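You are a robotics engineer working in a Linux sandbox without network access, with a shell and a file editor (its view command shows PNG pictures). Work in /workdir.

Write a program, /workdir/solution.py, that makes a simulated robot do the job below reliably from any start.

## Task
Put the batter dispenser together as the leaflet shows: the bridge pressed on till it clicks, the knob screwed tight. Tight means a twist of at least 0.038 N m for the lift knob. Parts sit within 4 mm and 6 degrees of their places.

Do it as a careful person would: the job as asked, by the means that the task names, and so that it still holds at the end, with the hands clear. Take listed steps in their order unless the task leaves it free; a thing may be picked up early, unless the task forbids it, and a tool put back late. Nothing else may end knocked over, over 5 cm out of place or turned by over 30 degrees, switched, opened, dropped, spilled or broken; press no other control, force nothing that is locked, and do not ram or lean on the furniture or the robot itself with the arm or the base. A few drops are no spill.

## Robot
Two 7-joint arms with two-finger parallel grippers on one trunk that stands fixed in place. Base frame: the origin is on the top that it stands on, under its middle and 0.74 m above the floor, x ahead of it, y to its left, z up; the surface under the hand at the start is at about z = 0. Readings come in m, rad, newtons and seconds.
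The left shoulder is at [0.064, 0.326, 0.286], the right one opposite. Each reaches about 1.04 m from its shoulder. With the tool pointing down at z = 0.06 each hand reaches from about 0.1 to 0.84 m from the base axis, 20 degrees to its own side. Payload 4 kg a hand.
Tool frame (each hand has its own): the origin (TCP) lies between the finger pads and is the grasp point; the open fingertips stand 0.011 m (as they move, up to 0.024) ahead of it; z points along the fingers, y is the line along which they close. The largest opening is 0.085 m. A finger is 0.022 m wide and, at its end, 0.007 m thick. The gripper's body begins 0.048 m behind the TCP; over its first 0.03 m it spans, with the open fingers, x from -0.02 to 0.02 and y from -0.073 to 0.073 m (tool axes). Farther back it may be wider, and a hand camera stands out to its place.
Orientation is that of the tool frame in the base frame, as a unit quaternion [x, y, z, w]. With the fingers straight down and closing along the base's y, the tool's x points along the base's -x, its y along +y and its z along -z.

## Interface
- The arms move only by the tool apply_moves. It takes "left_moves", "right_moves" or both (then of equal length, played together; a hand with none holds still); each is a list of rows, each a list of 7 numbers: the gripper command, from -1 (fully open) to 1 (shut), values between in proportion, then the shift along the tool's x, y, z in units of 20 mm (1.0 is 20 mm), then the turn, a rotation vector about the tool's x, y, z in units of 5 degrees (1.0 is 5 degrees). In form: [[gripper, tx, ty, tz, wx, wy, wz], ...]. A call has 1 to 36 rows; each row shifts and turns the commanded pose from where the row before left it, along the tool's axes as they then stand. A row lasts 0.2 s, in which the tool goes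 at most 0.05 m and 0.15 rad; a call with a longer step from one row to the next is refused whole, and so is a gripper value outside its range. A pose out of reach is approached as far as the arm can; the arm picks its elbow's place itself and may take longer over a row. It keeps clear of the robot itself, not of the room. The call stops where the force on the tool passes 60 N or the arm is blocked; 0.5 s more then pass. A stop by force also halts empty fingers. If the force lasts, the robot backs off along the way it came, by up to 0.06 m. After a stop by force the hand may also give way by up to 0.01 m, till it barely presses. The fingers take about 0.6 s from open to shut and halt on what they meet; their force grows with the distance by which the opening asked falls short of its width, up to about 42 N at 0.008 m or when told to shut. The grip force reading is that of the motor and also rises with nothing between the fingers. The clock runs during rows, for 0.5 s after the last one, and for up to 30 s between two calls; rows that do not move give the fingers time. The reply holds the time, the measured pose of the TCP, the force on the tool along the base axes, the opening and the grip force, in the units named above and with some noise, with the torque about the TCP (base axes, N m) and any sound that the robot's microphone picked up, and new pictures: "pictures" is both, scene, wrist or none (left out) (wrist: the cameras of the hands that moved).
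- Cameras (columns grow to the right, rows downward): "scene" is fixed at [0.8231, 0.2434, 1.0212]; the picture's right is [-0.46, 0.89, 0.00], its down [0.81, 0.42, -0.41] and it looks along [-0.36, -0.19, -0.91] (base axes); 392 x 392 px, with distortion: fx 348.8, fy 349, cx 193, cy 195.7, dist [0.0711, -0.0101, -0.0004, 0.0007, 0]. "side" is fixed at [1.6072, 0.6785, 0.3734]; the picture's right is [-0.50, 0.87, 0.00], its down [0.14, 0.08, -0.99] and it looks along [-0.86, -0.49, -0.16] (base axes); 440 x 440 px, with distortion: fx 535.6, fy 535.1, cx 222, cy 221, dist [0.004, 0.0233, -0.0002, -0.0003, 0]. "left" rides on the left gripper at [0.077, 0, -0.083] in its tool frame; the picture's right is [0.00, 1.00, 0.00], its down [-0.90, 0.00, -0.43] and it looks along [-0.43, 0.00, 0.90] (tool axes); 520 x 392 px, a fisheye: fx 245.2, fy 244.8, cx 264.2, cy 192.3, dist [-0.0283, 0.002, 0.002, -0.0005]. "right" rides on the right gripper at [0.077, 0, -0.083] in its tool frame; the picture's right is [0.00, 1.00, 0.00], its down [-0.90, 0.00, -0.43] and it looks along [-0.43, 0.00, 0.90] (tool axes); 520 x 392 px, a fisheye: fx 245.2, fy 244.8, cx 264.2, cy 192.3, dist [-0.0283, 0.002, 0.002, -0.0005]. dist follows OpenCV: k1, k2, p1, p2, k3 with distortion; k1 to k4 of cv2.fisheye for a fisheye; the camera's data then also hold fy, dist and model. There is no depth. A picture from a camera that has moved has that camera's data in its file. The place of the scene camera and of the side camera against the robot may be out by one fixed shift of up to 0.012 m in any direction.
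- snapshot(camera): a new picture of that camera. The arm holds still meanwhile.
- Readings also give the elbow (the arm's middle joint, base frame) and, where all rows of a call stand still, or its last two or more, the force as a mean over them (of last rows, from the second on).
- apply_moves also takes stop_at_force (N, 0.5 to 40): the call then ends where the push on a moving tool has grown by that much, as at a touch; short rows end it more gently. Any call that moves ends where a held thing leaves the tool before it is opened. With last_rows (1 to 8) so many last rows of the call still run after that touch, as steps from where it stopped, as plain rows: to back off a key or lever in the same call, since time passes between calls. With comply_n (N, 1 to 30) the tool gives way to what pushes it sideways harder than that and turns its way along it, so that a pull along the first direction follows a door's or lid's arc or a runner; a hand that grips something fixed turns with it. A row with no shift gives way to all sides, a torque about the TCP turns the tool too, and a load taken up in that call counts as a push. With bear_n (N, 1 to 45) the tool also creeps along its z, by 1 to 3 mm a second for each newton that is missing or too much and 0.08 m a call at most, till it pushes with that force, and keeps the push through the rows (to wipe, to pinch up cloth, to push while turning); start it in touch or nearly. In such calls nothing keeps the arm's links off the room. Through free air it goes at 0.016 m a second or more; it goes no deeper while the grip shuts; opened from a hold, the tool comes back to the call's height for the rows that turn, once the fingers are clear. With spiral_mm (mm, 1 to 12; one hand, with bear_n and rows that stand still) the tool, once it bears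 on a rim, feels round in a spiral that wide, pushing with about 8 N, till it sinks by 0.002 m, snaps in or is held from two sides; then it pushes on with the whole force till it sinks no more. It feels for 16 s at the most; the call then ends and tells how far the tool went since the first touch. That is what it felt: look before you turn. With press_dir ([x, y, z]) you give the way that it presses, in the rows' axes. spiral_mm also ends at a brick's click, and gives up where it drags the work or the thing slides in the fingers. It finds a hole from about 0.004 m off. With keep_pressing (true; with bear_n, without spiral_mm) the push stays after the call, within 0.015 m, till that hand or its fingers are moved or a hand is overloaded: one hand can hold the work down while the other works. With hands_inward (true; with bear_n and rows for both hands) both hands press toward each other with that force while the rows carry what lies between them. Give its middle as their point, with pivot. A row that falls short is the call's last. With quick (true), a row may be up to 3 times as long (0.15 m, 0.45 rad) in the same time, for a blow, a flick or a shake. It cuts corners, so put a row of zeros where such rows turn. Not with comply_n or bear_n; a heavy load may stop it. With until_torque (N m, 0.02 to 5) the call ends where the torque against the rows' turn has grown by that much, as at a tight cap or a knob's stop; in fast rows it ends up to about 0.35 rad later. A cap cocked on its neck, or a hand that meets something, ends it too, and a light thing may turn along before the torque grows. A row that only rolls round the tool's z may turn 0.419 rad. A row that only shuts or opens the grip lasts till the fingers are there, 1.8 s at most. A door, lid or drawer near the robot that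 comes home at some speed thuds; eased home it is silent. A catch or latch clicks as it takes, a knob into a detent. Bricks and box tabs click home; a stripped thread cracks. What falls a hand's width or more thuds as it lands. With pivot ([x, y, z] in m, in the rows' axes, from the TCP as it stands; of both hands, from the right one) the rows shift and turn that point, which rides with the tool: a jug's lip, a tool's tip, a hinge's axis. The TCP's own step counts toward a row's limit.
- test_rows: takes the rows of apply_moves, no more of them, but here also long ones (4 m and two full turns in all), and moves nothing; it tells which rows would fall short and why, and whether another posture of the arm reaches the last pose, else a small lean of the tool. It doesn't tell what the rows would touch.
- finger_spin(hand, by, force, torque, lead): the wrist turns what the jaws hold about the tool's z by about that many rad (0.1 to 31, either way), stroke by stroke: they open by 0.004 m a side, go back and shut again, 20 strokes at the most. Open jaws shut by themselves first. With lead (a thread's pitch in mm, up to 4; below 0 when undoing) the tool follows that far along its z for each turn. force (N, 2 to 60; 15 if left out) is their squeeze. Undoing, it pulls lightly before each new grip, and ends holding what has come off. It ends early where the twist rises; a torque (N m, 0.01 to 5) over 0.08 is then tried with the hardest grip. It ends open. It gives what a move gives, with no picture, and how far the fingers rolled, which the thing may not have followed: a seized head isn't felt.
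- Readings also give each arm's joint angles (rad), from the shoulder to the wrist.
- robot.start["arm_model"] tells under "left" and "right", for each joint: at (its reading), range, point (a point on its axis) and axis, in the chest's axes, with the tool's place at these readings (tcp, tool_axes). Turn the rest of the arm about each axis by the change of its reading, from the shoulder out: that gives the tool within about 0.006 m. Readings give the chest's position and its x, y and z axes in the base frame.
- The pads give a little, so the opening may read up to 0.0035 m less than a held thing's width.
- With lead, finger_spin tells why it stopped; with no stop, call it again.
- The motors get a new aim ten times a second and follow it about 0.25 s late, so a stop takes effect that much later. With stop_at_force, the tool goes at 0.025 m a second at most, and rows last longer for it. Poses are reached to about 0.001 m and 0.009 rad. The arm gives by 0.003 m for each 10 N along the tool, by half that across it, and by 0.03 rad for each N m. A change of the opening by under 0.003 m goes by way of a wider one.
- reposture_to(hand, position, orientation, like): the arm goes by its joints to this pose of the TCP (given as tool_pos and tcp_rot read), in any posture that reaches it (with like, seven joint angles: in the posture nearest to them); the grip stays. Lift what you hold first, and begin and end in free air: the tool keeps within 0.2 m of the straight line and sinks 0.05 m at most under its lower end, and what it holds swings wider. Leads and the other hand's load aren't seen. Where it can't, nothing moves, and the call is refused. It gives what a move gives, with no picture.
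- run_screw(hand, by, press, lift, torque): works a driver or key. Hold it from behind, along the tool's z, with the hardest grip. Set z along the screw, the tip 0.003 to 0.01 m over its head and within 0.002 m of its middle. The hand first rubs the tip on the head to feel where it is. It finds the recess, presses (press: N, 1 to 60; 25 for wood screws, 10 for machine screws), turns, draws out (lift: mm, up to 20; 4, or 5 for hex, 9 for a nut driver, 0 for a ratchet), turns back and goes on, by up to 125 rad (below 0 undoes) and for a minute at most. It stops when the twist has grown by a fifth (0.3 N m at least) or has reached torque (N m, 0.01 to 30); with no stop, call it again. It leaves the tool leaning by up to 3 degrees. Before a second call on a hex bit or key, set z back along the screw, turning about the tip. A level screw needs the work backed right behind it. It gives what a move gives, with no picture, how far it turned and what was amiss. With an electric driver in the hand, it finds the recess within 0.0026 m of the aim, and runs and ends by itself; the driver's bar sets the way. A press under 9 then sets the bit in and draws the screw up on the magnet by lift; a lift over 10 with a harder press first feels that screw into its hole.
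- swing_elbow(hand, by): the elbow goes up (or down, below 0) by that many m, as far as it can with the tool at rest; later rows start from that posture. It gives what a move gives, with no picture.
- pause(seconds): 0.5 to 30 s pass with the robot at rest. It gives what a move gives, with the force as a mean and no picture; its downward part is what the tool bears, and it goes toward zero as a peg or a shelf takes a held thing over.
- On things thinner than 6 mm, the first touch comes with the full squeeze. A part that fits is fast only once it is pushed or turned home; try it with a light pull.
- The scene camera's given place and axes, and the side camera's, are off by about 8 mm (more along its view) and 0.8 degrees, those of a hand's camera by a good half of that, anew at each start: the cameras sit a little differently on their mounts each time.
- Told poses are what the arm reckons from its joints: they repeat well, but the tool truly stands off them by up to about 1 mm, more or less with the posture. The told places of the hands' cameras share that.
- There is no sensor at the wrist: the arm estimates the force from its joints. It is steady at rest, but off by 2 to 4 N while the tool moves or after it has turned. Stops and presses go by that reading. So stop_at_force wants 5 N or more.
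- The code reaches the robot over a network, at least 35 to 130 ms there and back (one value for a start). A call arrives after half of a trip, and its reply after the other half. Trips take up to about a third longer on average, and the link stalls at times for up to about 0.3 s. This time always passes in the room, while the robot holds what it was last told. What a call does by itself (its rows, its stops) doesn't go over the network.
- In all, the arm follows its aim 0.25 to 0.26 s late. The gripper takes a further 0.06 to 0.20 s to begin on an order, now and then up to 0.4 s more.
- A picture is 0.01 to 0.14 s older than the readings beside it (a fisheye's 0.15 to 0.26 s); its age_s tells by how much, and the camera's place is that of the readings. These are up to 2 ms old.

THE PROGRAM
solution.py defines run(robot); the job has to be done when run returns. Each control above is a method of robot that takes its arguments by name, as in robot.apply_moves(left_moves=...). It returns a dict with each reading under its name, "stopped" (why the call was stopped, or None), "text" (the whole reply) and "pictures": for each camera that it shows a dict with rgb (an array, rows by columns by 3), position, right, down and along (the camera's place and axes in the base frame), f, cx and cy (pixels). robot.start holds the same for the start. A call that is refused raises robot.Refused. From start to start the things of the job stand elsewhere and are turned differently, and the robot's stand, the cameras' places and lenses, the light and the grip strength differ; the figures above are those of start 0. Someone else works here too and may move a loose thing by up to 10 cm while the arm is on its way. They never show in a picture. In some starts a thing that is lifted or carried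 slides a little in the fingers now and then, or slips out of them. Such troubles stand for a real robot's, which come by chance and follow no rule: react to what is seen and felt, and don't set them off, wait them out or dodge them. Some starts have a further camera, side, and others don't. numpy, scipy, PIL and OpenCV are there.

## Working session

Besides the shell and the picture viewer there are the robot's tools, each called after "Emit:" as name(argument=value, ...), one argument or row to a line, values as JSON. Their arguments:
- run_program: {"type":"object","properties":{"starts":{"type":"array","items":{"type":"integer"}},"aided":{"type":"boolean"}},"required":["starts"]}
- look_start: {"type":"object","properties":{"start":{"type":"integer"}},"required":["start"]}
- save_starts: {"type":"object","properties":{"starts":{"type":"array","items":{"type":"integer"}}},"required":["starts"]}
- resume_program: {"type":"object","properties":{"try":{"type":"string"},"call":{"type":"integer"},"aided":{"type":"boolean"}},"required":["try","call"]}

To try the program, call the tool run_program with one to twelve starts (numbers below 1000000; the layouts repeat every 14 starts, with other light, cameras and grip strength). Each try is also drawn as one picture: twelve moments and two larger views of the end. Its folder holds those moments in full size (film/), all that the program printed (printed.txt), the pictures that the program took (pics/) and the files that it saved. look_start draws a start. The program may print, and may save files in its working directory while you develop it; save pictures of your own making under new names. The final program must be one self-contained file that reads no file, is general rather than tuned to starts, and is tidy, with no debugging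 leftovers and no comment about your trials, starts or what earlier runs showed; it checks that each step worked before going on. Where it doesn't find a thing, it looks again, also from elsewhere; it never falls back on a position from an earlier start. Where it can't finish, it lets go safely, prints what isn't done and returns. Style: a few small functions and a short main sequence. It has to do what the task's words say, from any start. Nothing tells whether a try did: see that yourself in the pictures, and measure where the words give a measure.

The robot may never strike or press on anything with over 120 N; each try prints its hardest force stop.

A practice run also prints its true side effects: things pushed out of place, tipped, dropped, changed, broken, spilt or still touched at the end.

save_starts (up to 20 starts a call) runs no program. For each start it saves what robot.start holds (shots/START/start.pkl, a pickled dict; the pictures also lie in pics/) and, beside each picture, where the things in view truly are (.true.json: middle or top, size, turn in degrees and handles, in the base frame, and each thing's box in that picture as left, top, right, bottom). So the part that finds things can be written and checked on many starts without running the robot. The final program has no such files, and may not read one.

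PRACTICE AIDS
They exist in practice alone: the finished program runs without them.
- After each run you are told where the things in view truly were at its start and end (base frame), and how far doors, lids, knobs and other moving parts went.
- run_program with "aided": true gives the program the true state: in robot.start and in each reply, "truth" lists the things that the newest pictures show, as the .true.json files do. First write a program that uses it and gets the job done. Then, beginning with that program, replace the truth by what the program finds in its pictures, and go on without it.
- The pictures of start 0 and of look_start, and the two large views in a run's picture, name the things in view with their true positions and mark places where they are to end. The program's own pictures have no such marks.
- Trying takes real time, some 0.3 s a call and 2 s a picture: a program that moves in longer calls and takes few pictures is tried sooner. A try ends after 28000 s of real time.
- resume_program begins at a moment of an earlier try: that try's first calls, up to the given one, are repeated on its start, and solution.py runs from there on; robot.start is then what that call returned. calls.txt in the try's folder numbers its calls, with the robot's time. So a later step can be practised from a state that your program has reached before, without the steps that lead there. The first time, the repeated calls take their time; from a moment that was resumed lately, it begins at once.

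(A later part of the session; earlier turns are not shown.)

```bash
cd /workdir/dev; wc -l p1.py p2.py p3.py tail.py off.py; cat p1.py
```

```text
  292 p1.py
  180 p2.py
  374 p3.py
   57 tail.py
   39 off.py
  942 total
"""Puts the batter dispenser together, guided by the two hand cameras."""
from dataclasses import dataclass, field

import cv2
import numpy as np
from numpy.linalg import inv, norm
from scipy.spatial import cKDTree
from scipy.spatial.transform import Rotation

X, Y, Z = np.eye(3)
ROUND = np.arange(24) * np.pi / 12


class Trouble(Exception):
    """A step did not work out."""


class Lost(Trouble):
    """A thing is not where it was taken to be."""


# ---------------------------------------------------------------- geometry

def pose(position=(0, 0, 0), rotation=(0, 0, 0)):
    T = np.eye(4)
    T[:3, :3] = Rotation.from_rotvec(rotation).as_matrix()
    T[:3, 3] = position
    return T


def turn(T):
    return Rotation.from_matrix(T[:3, :3]).as_rotvec()


def spin(angle):
    return pose(rotation=Z * angle)


def lifted(T, height):
    return pose(Z * height) @ T


def backed(T, distance):
    return T @ pose(-Z * distance)


def carry(T, points):
    return points @ T[:3, :3].T + T[:3, 3]


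def heading(T):
    return np.arctan2(T[1, 0] - T[0, 1], T[0, 0] + T[1, 1])


def unit(v):
    return v / (norm(v, axis=-1, keepdims=True) + 1e-12)


def tool(position, yaw, tilt=0.0):
    """Fingers down with the camera toward yaw; tilt swings them toward the camera's side."""
    return pose(position, Z * yaw) @ pose(rotation=X * np.pi) @ pose(rotation=Y * tilt)


def pads(position, yaw, tilt=0.0):
    """The tool pose that has the middle of the finger pads at this position."""
    return tool(position, yaw, tilt) @ pose(-0.012 * Z)


# ------------------------------------------------------------------- parts
# An edge is sampled as rows of: point, direction, and the normals of its two faces.

def line(p, q, first, second, step=0.006):
    p, q = np.array(p, float), np.array(q, float)
    n = max(3, int(norm(q - p) / step))
    points = p + np.outer((np.arange(n) + 1) / (n + 1), q - p)
    return np.stack(np.broadcast_arrays(points, unit(q - p), first, second), 1)


def circle(radius, z, side=1, face=1):
    n = int(np.clip(radius * 1200, 16, 56))
    a = np.arange(n) * 2 * np.pi / n
    out = np.c_[np.cos(a), np.sin(a), np.zeros(n)]
    return np.stack(np.broadcast_arrays(out * radius + Z * z, np.cross(Z, out), out * side, Z * face), 1)


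def frame(hx, hy, z, y=0.0, side=1, face=1):
    half, middle = np.array([hx, hy, 0]), np.array([0, y, z])
    return np.concatenate([line(middle + (out - np.cross(Z, out)) * half, middle + (out + np.cross(Z, out)) * half,
                                out * side, Z * face) for out in (X, Y, -X, -Y)])


def box(hx, hy, low, high, y=0.0):
    corners = [line([i * hx, y + j * hy, low], [i * hx, y + j * hy, high], i * X, j * Y)
               for i in (-1, 1) for j in (-1, 1) if high - low > 0.015]
    return np.concatenate([frame(hx, hy, high, y), frame(hx, hy, low, y, face=0), *corners])


def flanks(radius, low, high, eye):
    """The two outline edges of an upright cylinder as seen from eye."""
    toward = unit(eye * [1, 1, 0])
    away = np.arccos(min(1, radius / np.hypot(*eye[:2])))
    outs = [spin(a)[:3, :3] @ toward * radius for a in (-away, away)]
    return np.concatenate([line(out + Z * low, out + Z * high, toward, toward, 0.003) for out in outs])


@dataclass(eq=False)
class Part:
    """A thing's shape and handling, in its own frame: origin under its axis, z up."""
    name: str
    lines: list
    tubes: list = field(default_factory=list)   # radius, low, high
    mouth: tuple = (0.0, -1.0)                  # radius and height of the opening of a vessel
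    level: float = 0.0                          # height of the outline that is searched for
    outline: object = None
    spins: object = (0.0,)                      # turns that leave it looking the same
    grips: list = field(default_factory=list)   # y, lowest fingertip height, yaw of the hand
    tilts: tuple = (0, 15, 30, 45)
    width: float = 0.0
    pull: float = 0.02                          # how far it must rise to come free where it lies
    seat: float = 0.0                           # height of its foot in the finished dispenser

    def edges(self, eye=(0.3, 0, 0.3)):
        return np.concatenate(self.lines + [flanks(*tube, np.array(eye)) for tube in self.tubes])

    def shows(self, edges, eye):
        """Which of the edge samples can be seen from eye."""
        points, sight = edges[:, 0], unit(eye - edges[:, 0])
        radius, top = self.mouth
        crossing = points + sight * ((top - points[:, 2]) / np.maximum(sight[:, 2], 1e-3))[:, None]
        walled = (np.hypot(*points.T[:2]) < radius) != (np.hypot(*crossing.T[:2]) < radius)
        return (np.einsum("nij,nj->ni", edges[:, 2:], sight).max(1) > 0.03) & ~(walled & (points[:, 2] < top))

    def holds(self):
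        return [pads([0, y, low + 0.012 * np.cos(t) + 0.011 * np.sin(t)], yaw, t)
                for y, low, yaw in self.grips for t in np.radians(self.tilts)]


POST = 0.080
STAND = Part("stand",
             [box(0.070, 0.085, 0, 0.012, 0.015), circle(0.031, 0.016), circle(0.026, 0.016, -1),
              box(0.0117, 0.0117, 0.012, 0.140, POST), frame(0.0053, 0.0053, 0.178, POST)],
             level=0.012, outline=lambda x, y: (abs(x) < 0.070) & (abs(y - 0.015) < 0.085))
BLOCK = Part("block", [box(0.065, 0.030, 0, 0.026)],
             level=0.026, outline=lambda x, y: (abs(x) < 0.065) & (abs(y) < 0.030))
CUP = Part("cup", [circle(0.025, 0.030), circle(0.025, 0, face=0), circle(0.0235, 0.002, -1)], [(0.025, 0, 0.030)],
           mouth=(0.0245, 0.030),
           level=0.030, outline=lambda x, y: np.hypot(x, y) < 0.025,
           spins=ROUND, grips=[(0, 0.008, 0)], width=0.050, seat=0.012)
HOOP = Part("hoop",
            [circle(0.059, 0.008), circle(0.051, 0.008, -1), circle(0.059, 0, face=0), circle(0.051, 0, -1, 0),
             box(0.014, 0.014, 0, 0.034, POST), frame(0.0074, 0.0074, 0.034, POST, -1)],
            level=0.008, outline=lambda x, y: (abs(np.hypot(x, y) - 0.055) < 0.005) | (np.hypot(x, y - POST) < 0.016),
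            grips=[(POST, 0.011, yaw) for yaw in ROUND[::6]], width=0.028, seat=0.140)
HOPPER = Part("hopper", [circle(0.050, 0.120), circle(0.048, 0.120, -1), circle(0.057, 0.098), circle(0.013, 0.020)],
              mouth=(0.050, 0.120),
              level=0.115, outline=lambda x, y: np.hypot(x, y) < 0.054,
              spins=ROUND, grips=[(-0.0495, 0.101, 0), (0.0495, 0.101, 0)], tilts=(0, 15, 30, 45, 55),
              width=0.005, pull=0.11, seat=0.053)
ROD = Part("rod", [circle(0.003, 0.176), circle(0.008, 0.076), circle(0.011, 0.019)], [(0.003, 0.080, 0.176)],
           spins=ROUND, grips=[(0, 0.130, 0)], width=0.006, pull=0.04, seat=0.057)
SPRING = Part("spring", [circle(0.0065, 0.037)], [(0.0065, 0, 0.037)],
              spins=ROUND, grips=[(0, 0.022, 0)], width=0.012, pull=0.04, seat=0.135)
BRIDGE = Part("bridge", [frame(0.0555, 0.009, 0.016), circle(0.0105, 0.027), circle(0.0034, 0.027, -1)],
              level=0.016, outline=lambda x, y: (abs(x) < 0.0555) & (abs(y) < 0.009),
              spins=(0, np.pi), grips=[(0, 0.006, 0), (0, 0.0175, np.pi / 2)], width=0.021, seat=0.164)
KNOB = Part("knob", [circle(0.015, 0.028), circle(0.015, 0.012, face=0)], [(0.015, 0.012, 0.028)],
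            level=0.028, outline=lambda x, y: np.hypot(x, y) < 0.015,
            spins=ROUND, grips=[(0, 0.010, 0)], width=0.030, seat=0.225)
TIP = Part("rod's tip", [circle(0.003, 0.176)], [(0.003, 0.138, 0.176)])
ON_BLOCK = {KNOB: (0.042, 0, 0.026), SPRING: (0, 0, 0.026), ROD: (-0.042, 0, 0.008)}


# ------------------------------------------------------------------- robot

def beads(p, q, radius):
    """Spheres in a row, as x, y, z and radius."""
    n = int(norm(np.subtract(q, p)) / (0.8 * radius)) + 2
    return np.c_[np.linspace(p, q, n), np.full(n, radius)]


def gripper(opening):
    """Spheres that fill the hand, in the tool frame."""
    y = opening / 2 + 0.003
    return np.concatenate([
        *(beads([0, s * y, 0.013], [0, s * (y + 0.008), -0.025], 0.011) for s in (-1, 1)),
        beads([0, -0.045 - y / 6, -0.048], [0, 0.045 + y / 6, -0.048], 0.020), beads([0, -0.050, -0.080], [0, 0.050, -0.080], 0.022),
        beads([0, 0, -0.130], [0, 0, -0.310], 0.048), beads([0.085, 0, -0.100], [0.050, 0, -0.120], 0.025),
        beads([-0.045, 0, -0.100], [-0.040, 0, -0.110], 0.025), beads([0.060, -0.030, -0.150], [0.060, 0.030, -0.150], 0.018)])


TRUNK = np.concatenate([box(0.105, 0.026, 0.090, 0.120)[:, 0] - 0.015 * X, line([0.02, 0, 0.12], [-0.13, 0, 0.74], X, X)[:, 0],
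                        *(circle(0.055, z)[::2, 0] + [x, y, 0] for x, y, top in ((0, 0, 0.07), (0.06, 0.33, 0.3), (0.06, -0.33, 0.3))
                          for z in np.arange(0, top, 0.03))])
UPPER_ARM, FOREARM, WRIST = 0.4208, 0.3143, 0.3095


class Hand:
    def __init__(self, robot, name):
        self.robot, self.name, self.reply = robot, name, robot.start
        self.side = 1 if name == "left" else -1
        self.shoulder = np.array([0.06, 0.33 * self.side, 0.2857])
        self.command = -1.0
        self.mount = np.zeros(6)      # how the camera truly sits against its told place
        self.parked = False

    def read(self, key):
        return np.array(self.reply[f"{self.name}_{key}"])

    @property
    def pose(self):
        return pose(self.read("tool_pos"), Rotation.from_quat(self.read("tcp_rot")).as_rotvec())

    def posture(self, T):
        """Joint angles for a tool pose, with the elbow straight above the line from shoulder to wrist."""
        w = T[:3, 3] - WRIST * T[:3, 2] - self.shoulder
        azimuth = np.arctan2(w[1], w[0])
        elbow = np.arccos(np.clip((w @ w - UPPER_ARM ** 2 - FOREARM ** 2) / (2 * UPPER_ARM * FOREARM), -1, 1))
        lean = np.arctan2(np.hypot(*w[:2]), w[2]) - np.arctan2(FOREARM * np.sin(elbow), UPPER_ARM + FOREARM * np.cos(elbow))
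        R = (pose(rotation=-Y * (lean + elbow)) @ spin(-azimuth) @ T @ spin(np.pi))[:3, :3]
        bend = np.arccos(np.clip(R[2, 2], -1, 1))
        wrist = min(([np.arctan2(s * R[1, 2], s * R[0, 2]), s * bend, np.arctan2(s * R[2, 1], -s * R[2, 0])] for s in (1, -1)),
                    key=lambda q: 1.5 * abs(q[0]) + abs(q[2]))
        return np.array([-self.side * azimuth, lean, 0, elbow, self.side * wrist[0], wrist[1], self.side * wrist[2]])

    def strain(self, T):
        """Zero where the arm is at ease, large toward the ends of its joints."""
        q = abs(self.posture(T))
        over = [0.7 - q[3], 2 * (q[3] - 2.25), 0.45 - q[5], 2 * (q[5] - 1.8), q[4] - 2.5, 2 * (q[6] - 2.7)]
        return 10 * np.maximum(over, 0).sum() + 100 * (not 0.15 < q[3] < 2.5)

    def within_reach(self, T):
        """The pose, moved level toward or from the shoulder till the elbow is neither straight nor folded."""
        out = unit((T[:3, 3] - WRIST * T[:3, 2] - self.shoulder) * [1, 1, 0])
        for _ in range(40):
            elbow = self.posture(T)[3]
            if 0.45 < elbow < 2.4:
                break
            T = pose(out * 0.01 * np.sign(elbow - 1)) @ T
        return T

    def play(self, steps, **options):
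        """Runs steps, each a pose relative to the last; tells why they were stopped, if they were."""
        rows = [[self.command, *(T[:3, 3] / 0.02).tolist(), *(np.degrees(turn(T)) / 5).tolist()] for T in steps]
        for i in range(0, len(rows), 36):
            self.reply = self.robot.apply_moves(**{f"{self.name}_moves": rows[i:i + 36]}, **options)
            if self.reply["stopped"]:
                break
        return self.reply["stopped"]

    def move(self, T, step=0.03, **options):
        """Goes straight to a pose, in steps of at most this length."""
        way = inv(self.pose) @ T
        n = int(max(norm(way[:3, 3]) / step, norm(turn(way)) / 0.13)) + 1
        path = [pose(way[:3, 3] * i / n, turn(way) * i / n) for i in range(n + 1)]
        return self.play([inv(a) @ b for a, b in zip(path, path[1:])], **options)

    def grip(self, opening):
        self.command = float(np.clip(1 - 2 * opening / 0.085, -1, 1))
        self.play([pose()])
        return float(self.read("grip_width"))

    def swing(self, T):
        """Goes to a pose in free air by the joints, by way of the ready pose if the direct way is refused."""
        def go(U):
            self.reply = self.robot.reposture_to(hand=self.name, position=U[:3, 3].tolist(), like=self.posture(U).tolist(),
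                                                 orientation=Rotation.from_matrix(U[:3, :3]).as_quat().tolist())
        try:
            go(T)
        except self.robot.Refused:
            go(tool([0.38, 0.27 * self.side, 0.50], 0))
            go(T)
        self.parked = False

    def rise(self, height):
        if self.pose[2, 3] < height - 0.01:
            self.move(self.within_reach(lifted(self.pose, height - self.pose[2, 3])))

    def travel(self, T, height=0.32):
        """Goes to a pose over everything that stands on the table."""
        self.rise(height)
        self.swing(self.within_reach(lifted(T, max(0, height - T[2, 3]))))
        return self.move(T, stop_at_force=12)

    def park(self):
        if not self.parked:
            self.rise(0.32)
            self.swing(tool([0.44, 0.30 * self.side, 0.88], 0, 1.2))
            self.parked = True

    def look(self):
        self.reply = self.robot.pause(seconds=0.5)
        return View(self, self.robot.snapshot(camera=self.name)["pictures"][self.name])
```

```bash
cd /workdir/dev; cat p2.py
```

```text
# ------------------------------------------------------------------ vision

def sample(image, pixels, outside=0.0):
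    pixels = pixels.astype(np.float32)
    return cv2.remap(image, pixels[..., 0], pixels[..., 1], cv2.INTER_LINEAR, borderValue=(outside,) * 3)


def chroma(image):
    return image / (image.sum(-1, keepdims=True) + 1e-3) - 1 / 3


class View:
    """One picture of a hand camera, with a mask of the pixels that the hand does not cover."""

    def __init__(self, hand, picture):
        self.hand, self.lens, self.tool = hand, picture, hand.pose
        axes = np.array([picture["right"], picture["down"], picture["along"]]).T
        self.told = pose(picture["position"], Rotation.from_matrix(axes).as_rotvec())
        self.image = cv2.GaussianBlur(picture["rgb"].astype(np.float32), (0, 0), 0.7)
        rows, columns = np.indices(self.image.shape[:2])
        self.clear = np.uint8((np.hypot(columns - picture["cx"], rows - picture["cy"]) < 0.98 * picture["f"]))
        self.clear[:3] = self.clear[-3:] = 0
        self.grain = 2 + 2 * np.median(norm(np.diff(self.image, axis=1), axis=2)[self.clear[:, 1:] > 0])
        y = hand.read("grip_width") / 2
        for side in (-1, 1):
            for corners in ([(y, 0.024), (y + 0.008, 0.024), (y, -0.020), (y + 0.016, -0.020)],
                            [(y, -0.016), (y + 0.022, -0.012), (0.005, -0.055), (0.075, -0.055)],
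                            [(0, -0.045), (0.075, -0.055), (0, -0.080), (0.075, -0.080)]):
                points = [(x * (0.012 if z > -0.03 else 0.022), side * v, z) for v, z in corners for x in (-1, 1)]
                self.clear = self.without(carry(self.tool, np.array(points)), self.clear)
        self.free = self.clear        # less what the hand holds

    def camera(self, change=np.zeros(6)):
        mount = self.hand.mount + change
        return self.told @ pose(mount[:3], mount[3:])

    def project(self, points, camera=None):
        camera = self.camera() if camera is None else camera
        p = (points - camera[:3, 3]) @ camera[:3, :3]
        angle = np.arctan2(np.hypot(p[..., 0], p[..., 1]), p[..., 2])
        radius = angle * np.polyval([*self.lens["dist"][::-1], 1], angle ** 2)
        return unit(p[..., :2]) * radius[..., None] * [self.lens["f"], self.lens["fy"]] + [self.lens["cx"], self.lens["cy"]]

    def without(self, points, mask):
        """The mask less what a body with these corner points covers."""
        hull = cv2.convexHull(np.int32(self.project(points).round()))
        return cv2.polylines(cv2.fillConvexPoly(mask.copy(), hull, 0), [hull], True, 0, 3)

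    def slopes(self, pixels, normals, offsets):
        """How steeply the colour changes across each edge sample, at these offsets from it."""
        spots = pixels[:, None] + offsets[:, None] * normals[:, None]
        step = 0.5 * normals[:, None]
        return norm(sample(self.image, spots + step) - sample(self.image, spots - step), axis=2) / self.grain


def ground(middle, half, step):
    return np.stack(np.meshgrid(*(c + np.arange(-half, half + step / 2, step) for c in middle[:2]), [0.0], indexing="ij"), -1)[:, :, 0]


def top_view(views, grid):
    """For each view: the chroma at the grid's points, and how well the view shows them."""
    colours, weights = [], []
    for view in views:
        pixels, sight = view.project(grid), view.camera()[:3, 3] - grid
        colours.append(chroma(sample(view.image, pixels)))
        weights.append(sample(view.clear, pixels) * np.maximum(sight[..., 2], 0) / norm(sight, axis=-1) ** 2)
    return np.array(colours), np.array(weights)


def bare_colour(views):
    """The chroma of the table: the commonest tint in front of the robot that is not grey."""
    colours, weights = top_view(views, ground([0.3, 0], 0.25, 0.01))
    tints = colours[(weights > 0) & (norm(colours, axis=-1) > 0.04)]
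    return np.median(tints[unit(tints) @ unit(np.median(tints, axis=0)) > 0.9], axis=0)


def cover(views, grid, table):
    """For each view: how unlike the bare table the grid's points look (0 to 1), and the weight of that."""
    colours, weights = top_view(views, grid)
    return np.clip(2 - 2.5 * colours @ table / (table @ table), 0, 1), weights


def outlines(part, views, table, middle, half, count):
    """The poses at which the part's outline best matches what covers the table, best first."""
    step = 0.004
    grid = ground(middle, half + 0.12, step) + Z * part.level
    covered, weights = cover(views, grid, table)
    covered = np.float32(((covered * weights).sum(0) + 0.05) / (weights.sum(0) + 0.1))
    patch = ground([0, 0], 0.152, step)
    yaws = np.arange(0, 2 * np.pi, np.pi / 24 if len(part.spins) < 3 else 7)
    scores = []
    for yaw in yaws:
        inside = np.float32(part.outline(*np.moveaxis(carry(spin(-yaw), patch), -1, 0)[:2]))
        around = cv2.dilate(inside, cv2.getStructuringElement(cv2.MORPH_ELLIPSE, (9, 9))) - inside
        scores.append(cv2.filter2D(covered, -1, inside / inside.sum() - around / around.sum()))
    best, turn = np.max(scores, 0), np.argmax(scores, 0)
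    best[abs(grid - middle)[..., :2].max(-1) > half] = -1
    found = []
    for _ in range(count):
        cell = np.unravel_index(best.argmax(), best.shape)
        found.append((best[cell], pose(grid[cell] * [1, 1, 0], Z * yaws[turn[cell]])))
        best[norm(grid - grid[cell], axis=-1) < 0.05] = -1
    return found


def trace(view, layers, T, spread, mask):
    """The visible edge samples of layered parts at pose T: pixels, normals, and the pixel shift per unknown."""
    camera, rows = view.camera(), []
    for part, place in layers[::-1]:
        eye = carry(inv(T @ place), camera[:3, 3])
        edges = part.edges(eye)
        points = carry(place, edges[:, 0])
        shown = part.shows(edges, eye) & (sample(mask, view.project(carry(T, points))[None])[0] > 0)
        rows.append(np.stack([points, points + 1e-4 * edges[:, 1] @ place[:3, :3].T], 1)[shown])
        mask = view.without(carry(T, points), mask)
    points = np.concatenate(rows)
    pixels, ahead = np.moveaxis(view.project(carry(T, points)), 1, 0)
    normals = unit(ahead - pixels)[:, ::-1] * [1, -1]
    shifts = [view.project(carry(T @ pose(d[:3], d[3:6]), points[:, 0]), view.camera(d[6:])) - pixels
              for d in 1e-3 * np.diag(spread)[spread > 0]]
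    return pixels, normals, 1e3 * np.einsum("knj,nj->nk", shifts, normals)


def fit(views, layers, T, spread, carried=False):
    """Moves a pose till the parts' edges lie on those of the pictures.

    spread tells how far off it may be: shift and turn in its own axes, then (to calibrate) those of the
    camera. A carried pose is one in the tool frame. Gives the pose and the share of edges that were found.
    """
    spread = np.pad(np.array(spread, float), (0, 12 - len(spread)))
    total, random = np.zeros(np.count_nonzero(spread)), np.random.default_rng(0)
    for stage, reach in enumerate((16, 8, 2.5, 2, 1.5, 1.5)):
        offsets = np.arange(-reach, reach + 0.1, 0.5)
        slopes, shifts = [], []
        for view in views:
            pixels, normals, shift = trace(view, layers, view.tool @ T if carried else T, spread,
                                           view.clear if carried else view.free)
            if len(pixels):
                slopes.append(view.slopes(pixels, normals, offsets))
                shifts.append(shift)
        if sum(map(len, slopes)) < 12:
            return T, 0.0
        slopes, shifts = np.concatenate(slopes), np.concatenate(shifts)
        if stage < 2:
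            step = best_trial(slopes, shifts, total, 0.3 ** stage, random)
        else:
            step, share = least_squares(slopes, shifts, total, offsets)
        total += step
        change = np.zeros(12)
        change[spread > 0] = step * spread[spread > 0]
        T = T @ pose(change[:3], change[3:6])
        views[0].hand.mount += change[6:]
    return T, share


def best_trial(slopes, shifts, total, width, random):
    """The step, out of ever narrower random draws, that puts the most edge under the samples."""
    strength = np.float32(slopes ** 2 / (slopes ** 2 + 4))
    best, scatter = np.zeros(len(total)), width * np.eye(len(total))
    for blur in (2.5, 1.5, 1):
        soft = cv2.GaussianBlur(strength, (0, 1), blur)
        trials = best + np.r_[[0 * best], random.normal(size=(1500, len(best))) @ scatter]
        columns = np.clip(2 * trials @ shifts.T + slopes.shape[1] / 2, 0, slopes.shape[1] - 1).astype(int)
        merit = soft[np.arange(len(soft)), columns].mean(1) - 0.004 * ((total + trials) ** 2).sum(1)
        ranked = trials[np.argsort(-merit)]
        best, scatter = ranked[0], np.linalg.cholesky(np.cov(ranked[:60].T) + 1e-6 * np.eye(len(best))).T
    return best


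def least_squares(slopes, shifts, total, offsets):
    """The step that draws each sample to its nearest edge, and the share of samples that lie on one."""
    before, here, after = slopes[:, :-2], slopes[:, 1:-1], slopes[:, 2:]
    places = offsets[1:-1] + 0.25 * (before - after) / np.minimum(before - 2 * here + after, -1e-6)
    weights = ((here >= before) & (here > after)) * np.clip(here - 0.7, 0, 2) / 2 / (1 + (2.5 * places / offsets[-1]) ** 2)
    nearest = np.arange(len(slopes)), weights.argmax(1)
    weight, place = weights[nearest], places[nearest]
    step = np.linalg.solve(shifts.T @ (shifts * weight[:, None]) + np.eye(len(total)), shifts.T @ (weight * place) - total)
    return step, float(np.mean(weight > 0.1))
```

```bash
cd /workdir/dev; cat p3.py
```

```text
# ------------------------------------------------------------------- bench

class Bench:
    """The two hands, and what is known about the things on the table."""

    def __init__(self, robot):
        self.robot = robot
        self.hands = [Hand(robot, "left"), Hand(robot, "right")]
        self.at = {}
        self.riders = {STAND: {}, BLOCK: {part: pose(place) for part, place in ON_BLOCK.items()}}
        self.table = self.clutter = None

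    def other(self, hand):
        return self.hands[hand is self.hands[0]]

    def carrier(self, part):
        return next((base for base, riders in self.riders.items() if part in riders), part)

    def where(self, part):
        base = self.carrier(part)
        return self.at[base] @ self.riders.get(base, {}).get(part, pose())

    def layers(self, thing):
        return [(thing, pose()), *self.riders.get(thing, {}).items()]

    def points(self, without=None):
        """Points on the trunk and on the things that have been found; the mounted rod is never in the way."""
        return np.concatenate([TRUNK, *(carry(T @ place, part.edges()[:, 0]) for thing, T in self.at.items()
                                        for part, place in self.layers(thing)
                                        if part is not without and (thing, part) != (STAND, ROD))])

    def search(self, thing, views, middle=(0.45, 0, 0), half=0.6):
        """The best match of a thing within a square of the table, and the share of its edges that were found."""
        starts = outlines(thing, views, self.table, middle, half, 4)
        if thing in self.riders:
            starts += [(score, T @ pose(Y * 0.03 * (thing is STAND), Z * np.pi)) for score, T in starts]
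        fits = [(score, *fit(views, self.layers(thing), T, leeway(thing, 0.008))) for score, T in starts]
        return max(fits, key=lambda f: 0.5 * f[0] + f[2])[1:]

    def locate(self, thing, views):
        """Updates a thing's pose from close views, also if it has been moved; gives how far it went."""
        before = self.at[thing]
        T, share = fit(views, self.layers(thing), before, leeway(thing, 0.003))
        if share < 0.7:
            T, share = max((T, share), self.search(thing, views, before[:3, 3], 0.14), key=lambda f: f[1])
        note("locate", thing, T, share)
        if share < 0.55:
            raise Lost(f"the {thing.name} is not where it was")
        self.at[thing] = T
        return norm((T - before)[:3, 3])

    def survey(self):
        """Pictures of the whole table, with both arms parked afterwards."""
        views = []
        for hand in self.hands:
            hand.grip(0.085)
            hand.rise(0.32)
            for yaw, tilt in ((2.1, 0), (0, 0), (0, 0.7), (-1.6, 0.3)):
                hand.swing(tool([0.38 + 0.1 * tilt, 0.22 * hand.side, 0.5], yaw * hand.side, tilt))
                views.append(hand.look())
            hand.park()
        self.table = bare_colour(views)
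        return views

    def calibrate(self, hand):
        """Finds how the hand's camera truly sits, from views of the stand with the wrist turned four ways."""
        for _ in range(3):
            middle = carry(self.at[STAND], np.array([0, 0.015, 0.30]))
            azimuth, views = np.arctan2(*(middle - hand.shoulder)[1::-1]), []
            for angle in (-2.4, -0.8, 0.8, 2.4):
                hand.swing(hand.within_reach(tool(middle, azimuth + angle * hand.side)))
                views.append(hand.look())
            hand.mount[:] = 0
            T, share = fit(views, self.layers(STAND), self.at[STAND], leeway(STAND, 0.004) + [0.004, 0.004] + [0.008] * 4)
            note("calibrate", STAND, T, share)
            if share > 0.83:
                self.at[STAND] = T
                hand.park()
                return views
            hand.mount[:] = 0
            self.at[STAND] = self.search(STAND, views[-2:])[0]
        raise Trouble("the stand was not seen well enough")

    def take_stock(self, views, things):
        """Finds the things in the views, and notes as clutter whatever else hides the table."""
        for thing in things:
            self.at[thing], share = self.search(thing, views)
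            note("stock", thing, self.at[thing], share)
        grid = ground([0.45, 0], 0.8, 0.01)
        covered, weights = cover(views, grid, self.table)
        cells = grid[((covered < 0.5) & (weights > 0)).sum(0) == 0]
        cells = cells[cKDTree(self.points()[:, :2]).query(cells[:, :2])[0] > 0.035]
        self.clutter = cKDTree(np.concatenate([cells + Z * z for z in np.arange(0.02, 0.27, 0.04)]))

    def efforts(self, hand, part, paths):
        """For each path of tool poses: how hard it is on the arm, and how close the hand comes to things."""
        body, known, costs = gripper(part.width + 0.02), cKDTree(self.points(part)), []
        margin = np.minimum(2 * body[:, 3] - 0.015, 0.03)
        for path in paths:
            cost = hand.strain(path[0]) + hand.strain(path[-1]) + 20 * (1 + path[0][2, 2])
            for T in path if cost < 100 else ():
                for tree, weight in ((known, 3), (self.clutter, 0.5)):
                    gaps = tree.query(carry(T, body[:, :3]), distance_upper_bound=0.1)[0] - body[:, 3]
                    cost += weight * (np.clip(1 - gaps / margin, 0, 2) ** 3).sum()
            costs.append(cost if cost < 100 else cost + 1000)
        return np.array(costs)

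    def easiest(self, hand, part, T, hold, rise, back=0.0):
        """Among the poses of the part that look like T, the one that suits the hand best, with its cost."""
        alike = [T @ spin(angle) for angle in part.spins]
        costs = self.efforts(hand, part, [[U @ hold, *(backed(lifted(U @ hold, rise * f), back * f) for f in (0.3, 0.6, 1)),
                                           lifted(U @ hold, rise)] for U in alike])
        return costs.min(), alike[costs.argmin()]

    def seat(self, hand, part, hold):
        return self.easiest(hand, part, lifted(self.at[STAND], part.seat), hold, max(0.06, 0.2 - part.seat))

    def rod_hold(self, hand):
        """The cost and the pose of the best level grip on the rod, between bridge and knob."""
        poses = [pads([*self.where(ROD)[:2, 3], 0.207], yaw, np.pi / 2) for yaw in ROUND]
        costs = self.efforts(hand, ROD, [[T, backed(T, 0.04), backed(T, 0.08)] for T in poses])
        return costs.min(), poses[costs.argmin()]

    def free_spot(self):
        """A clear place on the table that both hands reach."""
        cells = ground([0.35, 0], 0.25, 0.01).reshape(-1, 3)
        room = cKDTree(np.r_[self.points(), self.clutter.data][:, :2]).query(cells[:, :2])[0]
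        return pose(cells[np.argmax(np.minimum(room, 0.1) - 0.1 * norm(cells - [0.32, 0, 0], axis=1))])

    def plan(self, part, spot=None):
        """The best way to take the part to its seat, or to a spot: cost, hand, hold and the part's pose."""
        choices = []
        for hand in self.hands:
            screwing = part is KNOB and spot is None
            extra = hand.parked + (max(0, self.rod_hold(self.other(hand))[0] - 20) if screwing else 0)
            for hold in part.holds()[:1] if screwing else part.holds():
                cost, T = self.easiest(hand, part, self.where(part), hold, part.pull, 0.08)
                cost += (self.seat(hand, part, hold) if spot is None else self.easiest(hand, part, spot, hold, 0.08))[0]
                choices.append((cost + extra, hand, hold, T))
        note("plan", part, choices)
        return min(choices, key=lambda choice: choice[0])


def leeway(thing, shift):
    """How far off the pose of a thing that stands on the table may be."""
    return [shift, shift, 0.004 * (thing is HOPPER), 0, 0, 8 * shift * (len(thing.spins) < 3)]


# ------------------------------------------------------------------- steps

def approach(bench, part, spot):
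    """Brings an open hand to the part, looking at it on the way; gives the hand and its hold."""
    thing = bench.carrier(part)
    for _ in range(4):
        hand, hold, T = bench.plan(part, spot)[1:]
        bench.other(hand).park()
        hand.grip(0.085)
        hand.travel(backed(T @ hold, 0.10))
        for back in (0.10, 0.05):
            hand.move(backed(T @ hold, back), stop_at_force=10)
            moved = bench.locate(thing, [hand.look()])
            T = min((bench.where(part) @ spin(angle) for angle in part.spins), key=lambda U: norm(turn(inv(T) @ U)))
            if moved > 0.025:
                break
        else:
            hand.grip(part.width + 0.025)
            if not hand.move(T @ hold, 0.005, stop_at_force=7):
                return hand, hold
        hand.move(backed(hand.pose, 0.05))
    raise Trouble(f"the hand did not get to the {part.name}")


def holding(hand, part):
    return abs(hand.read("grip_width") - part.width) < 0.0035


def fetch(bench, part, spot=None):
    """Picks the part up and lifts it clear."""
    hand, hold = approach(bench, part, spot)
    hand.grip(0)
    note("gripped", part, hand)
    if not holding(hand, part):
        raise Trouble(f"the fingers missed the {part.name}")
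    hand.move(lifted(hand.pose, part.pull), 0.01)
    hand.move(hand.within_reach(backed(hand.pose, 0.06)))
    bench.riders[BLOCK].pop(part, None)
    bench.at.pop(part, None)
    return hand, hold


def in_hand(views, part, hold):
    """The hold as the views show it; the part is then masked out of them."""
    middle = pose(0.012 * Z)
    layers = [(part, inv(hold @ middle))]
    T, share = fit(views, layers, middle, [0.001, 0.0003, 0.001, 0.005, 0.015, 0.005], carried=True)
    hold = inv(T @ layers[0][1])
    note("in hand", part, views[-1].tool @ inv(hold), share, T)
    for view in views:
        view.free = view.without(carry(view.tool @ inv(hold), part.edges()[:, 0]), view.clear)
    return hold


def flanking_views(hand, T):
    """Two pictures from either side of a tool pose."""
    ahead, views = unit(T[:3, 0] * [1, 1, 0]), []
    for side in (-1, 1):
        hand.move(hand.within_reach(pose(0.06 * side * np.cross(Z, ahead) - 0.03 * ahead + 0.01 * Z) @ T))
        views.append(hand.look())
    return views


def refine(bench, views, part, spread, shape=None):
    """Refits a part that is on the stand; gives the share of its edges that were found."""
    T, share = fit(views, [(shape or part, pose())], bench.where(part), spread)
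    note("refine", part, T, share)
    if share > 0.5:
        bench.riders[STAND][part] = inv(bench.at[STAND]) @ T
    return share


def aim(bench, hand, part, hold):
    """Carries the part to above its place; gives its true hold and its pose when mounted."""
    clear = 0.255 if ROD in bench.riders[STAND] else 0.2
    for _ in range(3):
        goal = bench.seat(hand, part, hold)[1]
        if part is KNOB:
            goal = goal @ spin(hand.side * hand.posture(goal @ hold)[6] + 2.5)
        hover = lifted(goal, clear - part.seat) @ hold
        hand.travel(hand.within_reach(hover), 0.31 + hold[2, 3])
        views = flanking_views(hand, hover)
        if not holding(hand, part):
            raise Lost(f"the {part.name} slipped out")
        hold, before = in_hand(views, part, hold), bench.at[STAND]
        if bench.locate(STAND, views) < 0.02:
            return hold, bench.at[STAND] @ inv(before) @ goal, views
    raise Trouble("the stand does not stay in place")


def centred(goal, T, height=0.0):
    """The goal, moved level onto the point at this height on the axis of T."""
    return pose((carry(T, Z * height) - goal[:3, 3]) * [1, 1, 0]) @ goal


def lower(hand, target, force=6):
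    """Goes down to the target till it touches; gives the height that is left."""
    if hand.pose[2, 3] > target[2, 3] + 0.045:
        hand.move(lifted(target, 0.04), 0.005, stop_at_force=force)
    hand.move(target, 0.0015, stop_at_force=force)
    return hand.pose[2, 3] - target[2, 3]


def feel(hand, width, force=12):
    """Presses down and feels round in a spiral for the way in."""
    hand.play([pose()] * 8, bear_n=force, spiral_mm=width, press_dir=(-hand.pose[2, :3]).tolist())


def set_down(hand, part, target):
    """Lowers the held part to the target, feeling for the way in wherever it is stopped."""
    for width in (2, 3, 5):
        target = centred(target, hand.pose) if width > 2 else target
        if lower(hand, lifted(target, -0.002)) < 0.0045:
            return
        feel(hand, width)
        note("felt", part, hand)
    raise Trouble(f"the {part.name} does not go in")


def thread(bench, hand, part, hold, goal, views, depth):
    """Slides the held part this far over the rod's tip."""
    if refine(bench, views, ROD, [0.0003, 0.0003, 0.0005, 0.012, 0.012], TIP) < 0.5:
        raise Trouble("the rod's tip was not seen")
    start = lifted(centred(goal, bench.where(ROD), 0.176), 0.233 - part.seat) @ hold
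    hand.move(lifted(start, 0.012))
    left = lower(hand, lifted(start, -depth))
    note("threaded", part, hand)
    return left


def let_go(hand, part):
    hand.grip(part.width + 0.02)
    hand.move(lifted(hand.pose, 0.06), 0.01)


def check(bench, hand, part, goal, hold):
    """Looks at the part from above, and takes it as mounted if it sits right."""
    hand.rise(0.27)
    hand.grip(0.085)
    views = flanking_views(hand, lifted(goal @ hold, max(0.10, 0.27 - (goal @ hold)[2, 3])))
    bench.riders[STAND][part] = inv(bench.at[STAND]) @ goal
    refine(bench, views, part, [0.001, 0.001, 0.002, 0.012, 0.012, 0.02 * (len(part.spins) < 3)])


def screw(bench, hand):
    """Screws the knob, which rests on the rod's tip, tight while the other hand holds the rod."""
    helper = bench.other(hand)
    T = bench.rod_hold(helper)[1]
    helper.grip(0.05)
    helper.swing(lifted(backed(T, 0.08), 0.10))
    helper.move(backed(T, 0.08))
    rod, share = fit([helper.look()], [(TIP, pose())], bench.where(ROD), [0.0015, 0.0015])
    note("helper", ROD, rod, share)
    T = pose((carry(rod, 0.15 * Z) - carry(T, 0.012 * Z)) * [1, 1, 0]) @ T
    helper.grip(0.03)
    helper.move(T, 0.005, stop_at_force=8)
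    helper.grip(0)
    note("gripped", ROD, helper)
    hand.play([spin(0.25)] * 20, bear_n=6)
    note("rolled", KNOB, hand)
    down = hand.pose
    hand.move(lifted(down, 0.005), 0.0007, stop_at_force=6)
    note("pulled", KNOB, hand)
    hand.move(down)
    for _ in range(5):
        hand.reply = bench.robot.finger_spin(hand=hand.name, by=20, force=15, torque=0.055, lead=1.0)
        note("spun", KNOB, hand)
        if "twist" in hand.reply["text"]:
            break
    hand.reply = bench.robot.finger_spin(hand=hand.name, by=1, force=15, torque=0.055, lead=1.0)
    note("spun", KNOB, hand)
    helper.grip(0.03)
    helper.move(backed(helper.pose, 0.08), 0.01)
    helper.park()


def relay(bench, part):
    """Sets the part down on a clear spot, from where it can be taken in a better way."""
    spot = bench.free_spot()
    hand, hold = fetch(bench, part, spot)
    spot = bench.easiest(hand, part, spot, hold, 0.08)[1]
    hand.travel(lifted(spot @ hold, 0.05), 0.31 + hold[2, 3])
    lower(hand, lifted(spot @ hold, -0.002))
    bench.at[part] = spot
    let_go(hand, part)


def mount(bench, part):
    if bench.plan(part)[0] > 100:
        relay(bench, part)
    hand, hold = fetch(bench, part)
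    hold, goal, views = aim(bench, hand, part, hold)
    if part in (HOPPER, ROD, BRIDGE):
        base = HOOP if part is HOPPER else HOPPER
        refine(bench, views, base, [0.001, 0.001, 0.001, 0.005, 0.005, 0.01 * (base is HOOP)])
        goal = centred(goal, bench.where(base), 0.02 if part is ROD else 0.12 * (part is BRIDGE))
    if part is SPRING:
        thread(bench, hand, part, hold, goal, views, 0.03)
        lower(hand, lifted(goal, 0.010) @ hold)
    elif part is KNOB:
        thread(bench, hand, part, hold, goal, views, 0.006)
        screw(bench, hand)
    else:
        if part is BRIDGE:
            thread(bench, hand, part, hold, goal, views, 0.03)
        else:
            hand.move(centred(hand.pose, goal @ hold))
        set_down(hand, part, goal @ hold)
    note("placed", part, hand)
    let_go(hand, part)
    check(bench, hand, part, goal, hold)


def run(robot):
    bench = Bench(robot)
    views = bench.survey()
    bench.at[STAND] = bench.search(STAND, views)[0]
    for hand in bench.hands:
        views += bench.calibrate(hand)
    bench.take_stock(views, (BLOCK, CUP, HOOP, HOPPER, BRIDGE))
    for part in (CUP, HOOP, HOPPER, ROD, SPRING, BRIDGE, KNOB):
        mount(bench, part)
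    for hand in bench.hands:
        hand.park()
```

```bash
cd /workdir/dev; cat tail.py off.py; cat build.sh; ls ../runs | tail -30
```

```text
# ======== development only ========
import pickle
np.set_printoptions(precision=4, suppress=True, linewidth=170)
LOG = []; TRUE = {}; TAG = ['']
NAMES = dict(stand='stand', cup='cup', bracket='hoop', hopper='hopper', rod='rod', spring='spring', bridge='bridge', knob='knob', block='block', leaflet='leaflet', pot='pot')
def _truth(r):
    for t in r.get('truth') or []:
        n = NAMES.get(t['name'].split()[-1])
        if n: TRUE[n] = t
def true_pose(n):
    t = TRUE[n]
    return pose([*t['centre'][:2], t['foot_top_z'][0]], Z * np.radians(t['yaw'])) @ pose(Y * dict(stand=-.015, hoop=-.0175).get(n, 0))
import builtins
_out = open('dev.txt', 'w')
def say(*a): builtins.print(*a, file=_out, flush=True)
class Spy:
    def __init__(s, robot): s._r = robot; s.start = robot.start; s.Refused = robot.Refused; _truth(robot.start); s.last = None; s.n = 0
    def __getattr__(s, k):
        f = getattr(s._r, k)
        def call(**kw):
            try: r = f(**kw)
            except s._r.Refused as e:
                say('   REFUSED', k, TAG[0], str(e)[:150]); raise
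            s.n += 1; _truth(r)
            if k == 'snapshot' and kw['camera'] != 'scene':
                LOG.append((TAG[0], kw['camera'], r['pictures'][kw['camera']], {a: b for a, b in s.last.items() if a not in ('pictures', 'text')}, dict(TRUE)))
            elif k != 'snapshot':
                s.last = r
                extra = [l for l in r['text'].split('\n') if not l.startswith(('left_', 'right_', 'chest', 't:', 'left joints', 'right joints'))]
                if extra: say('   #%d %.0fs' % (s.n, r['t']), k, TAG[0], ' | '.join(extra)[:230])
            return r
        return call
def _err(T, part):
    n = part.name
    if n not in TRUE: return '?'
    U = true_pose(n); a = np.degrees(heading(T) - heading(U)); m = 360 / len(part.spins)
    h = (TRUE[n]['foot_top_z'][1] - TRUE[n]['foot_top_z'][0]) / 2 * (part not in (STAND, HOOP, BLOCK))
    d = 1000 * (carry(T, Z * h) - carry(U, Z * h))
    return 'err(%.1f %.1f %.1f%s) tilt %.1f/%s' % (*d, ' %.1fd' % ((a + m / 2) % m - m / 2) if m > 100 else '', np.degrees(np.arccos(min(1, T[2, 2]))), TRUE[n].get('tilt'))
def note(tag, part, *a):
    TAG[0] = tag + ' ' + part.name
    if tag == 'plan':
        c = min(a[0], key=lambda c: c[0]); say('\nplan', part.name, c[1].name, 'cost %.1f tilt %.0f' % (c[0], np.degrees(np.arccos(-.99999 * c[2][2, 2]))))
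    elif isinstance(a[0], Hand):
        h = a[0]; t = TRUE.get(part.name, {})
        say('%s %s #%d %.0fs' % (tag, part.name, SPY[0].n, h.reply['t']), h.name[0], h.read('tool_pos'), 'F', h.read('force'), 'w', h.read('grip_width'), h.read('grasp_force'), 'true', t.get('centre'), t.get('foot_top_z'), t.get('yaw'), t.get('tilt'))
    else:
        say('%s %s #%d v%d' % (tag, part.name, SPY[0].n, len(LOG) - 1), '%.2f' % a[1], _err(a[0], part), *(('d', (1000 * (a[2][:3, 3] - Z * .012)).round(1), np.degrees(turn(a[2])).round(1)) if len(a) > 2 else ()))
        NOTES.append((tag, part.name, len(LOG) - 1, a))
NOTES = []; SPY = []
_run = run
def run(robot):
    SPY.append(Spy(robot))
    try: _run(SPY[0])
    finally: pickle.dump(LOG, open('log.pkl', 'wb')); pickle.dump(NOTES, open('notes.pkl', 'wb'))
"""offline helpers"""
import sys,pickle,glob,time,os
import numpy as np
src=''.join(open('/workdir/dev/'+f).read() for f in ('p1.py','p2.py','p3.py') if os.path.exists('/workdir/dev/'+f))
open('/tmp/sol_mod.py','w').write(src); sys.path.insert(0,'/tmp'); sys.dont_write_bytecode=True
from sol_mod import *
np.set_printoptions(precision=4,suppress=True,linewidth=170)
class _R: start={}
def load(run):
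    log=pickle.load(open(glob.glob(f'/workdir/runs/{run}/log.pkl')[0],'rb'))
    hands={n:Hand(_R,n) for n in('left','right')}; V=[]
    for l in log:
        h=hands[l[1]]; h.reply=l[3]; v=View(h,l[2]); v.tag=l[0]; v.truth=l[4]; v.extra=l[5:] ; V.append(v)
    return hands,V
def tp(v,n):
    t=v.truth[n]
    return pose([*t['centre'][:2],t['foot_top_z'][0]],Z*np.radians(t['yaw']))@pose(Y*dict(stand=-.015,hoop=-.0175).get(n,0))
def err(T,U,part=None):
    a=np.degrees(heading(T)-heading(U)); m=360/(len(part.spins) if part else 1)
    return '(%.1f %.1f %.1f %s)'%(*(1000*(T-U)[:3,3]),'%.1fd'%((a+m/2)%m-m/2) if m>100 else '')
def overlay(v,layers,T,scale=3,pad=25,mask=None,size=None):
    px,n,_=trace(v,layers,T,np.r_[1e-3,np.zeros(11)],v.clear if mask is None else mask)
    im=(255*(v.lens['rgb']/255)**.75).astype(np.uint8)
    if not len(px): px=np.array([[260,200.]])
    lo=np.maximum(px.min(0)-pad,0).astype(int); hi=(px.max(0)+pad).astype(int)
    if size:
        c=(lo+hi)//2; r=max(hi-lo)//2; lo=c-r; hi=c+r; scale=size/(2*r)
    M=np.array([[scale,0,(.5-lo[0])*scale-.5],[0,scale,(.5-lo[1])*scale-.5]])
    im=cv2.warpAffine(im,M,(size,size) if size else tuple(int(k) for k in (hi-lo)*scale),flags=cv2.INTER_CUBIC)
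    for u in px@M[:,:2].T+M[:,2]: cv2.circle(im,(int(u[0]*16),int(u[1]*16)),18,(0,255,0),-1,cv2.LINE_AA,4)
    return im
def show(ims,c=4,f='/tmp/m1.png'):
    h=max(i.shape[0] for i in ims); w=max(i.shape[1] for i in ims)
    ims=[np.pad(i,((0,h-i.shape[0]),(0,w-i.shape[1]),(0,0))) for i in ims]
    while len(ims)%c: ims.append(ims[0]*0)
    cv2.imwrite(f,np.vstack([np.hstack(ims[i:i+c]) for i in range(0,len(ims),c)])[...,::-1])
I4=np.eye(4)
import sol_mod
sol_mod.note=lambda *a:None
cd /workdir/dev && cat p1.py p2.py p3.py $1 tail.py > ../solution.py && python -B -c "import ast;ast.parse(open('../solution.py').read())"
002_start6
003_start13
004_start13
005_start1
006_start4
007_start4
008_start4
009_start4
010_start4
011_start4
012_start4
013_start4
014_start0
014_start1
014_start10
014_start11
014_start12
014_start2
014_start3
014_start5
014_start7
014_start9
015_start2
015_start4
```

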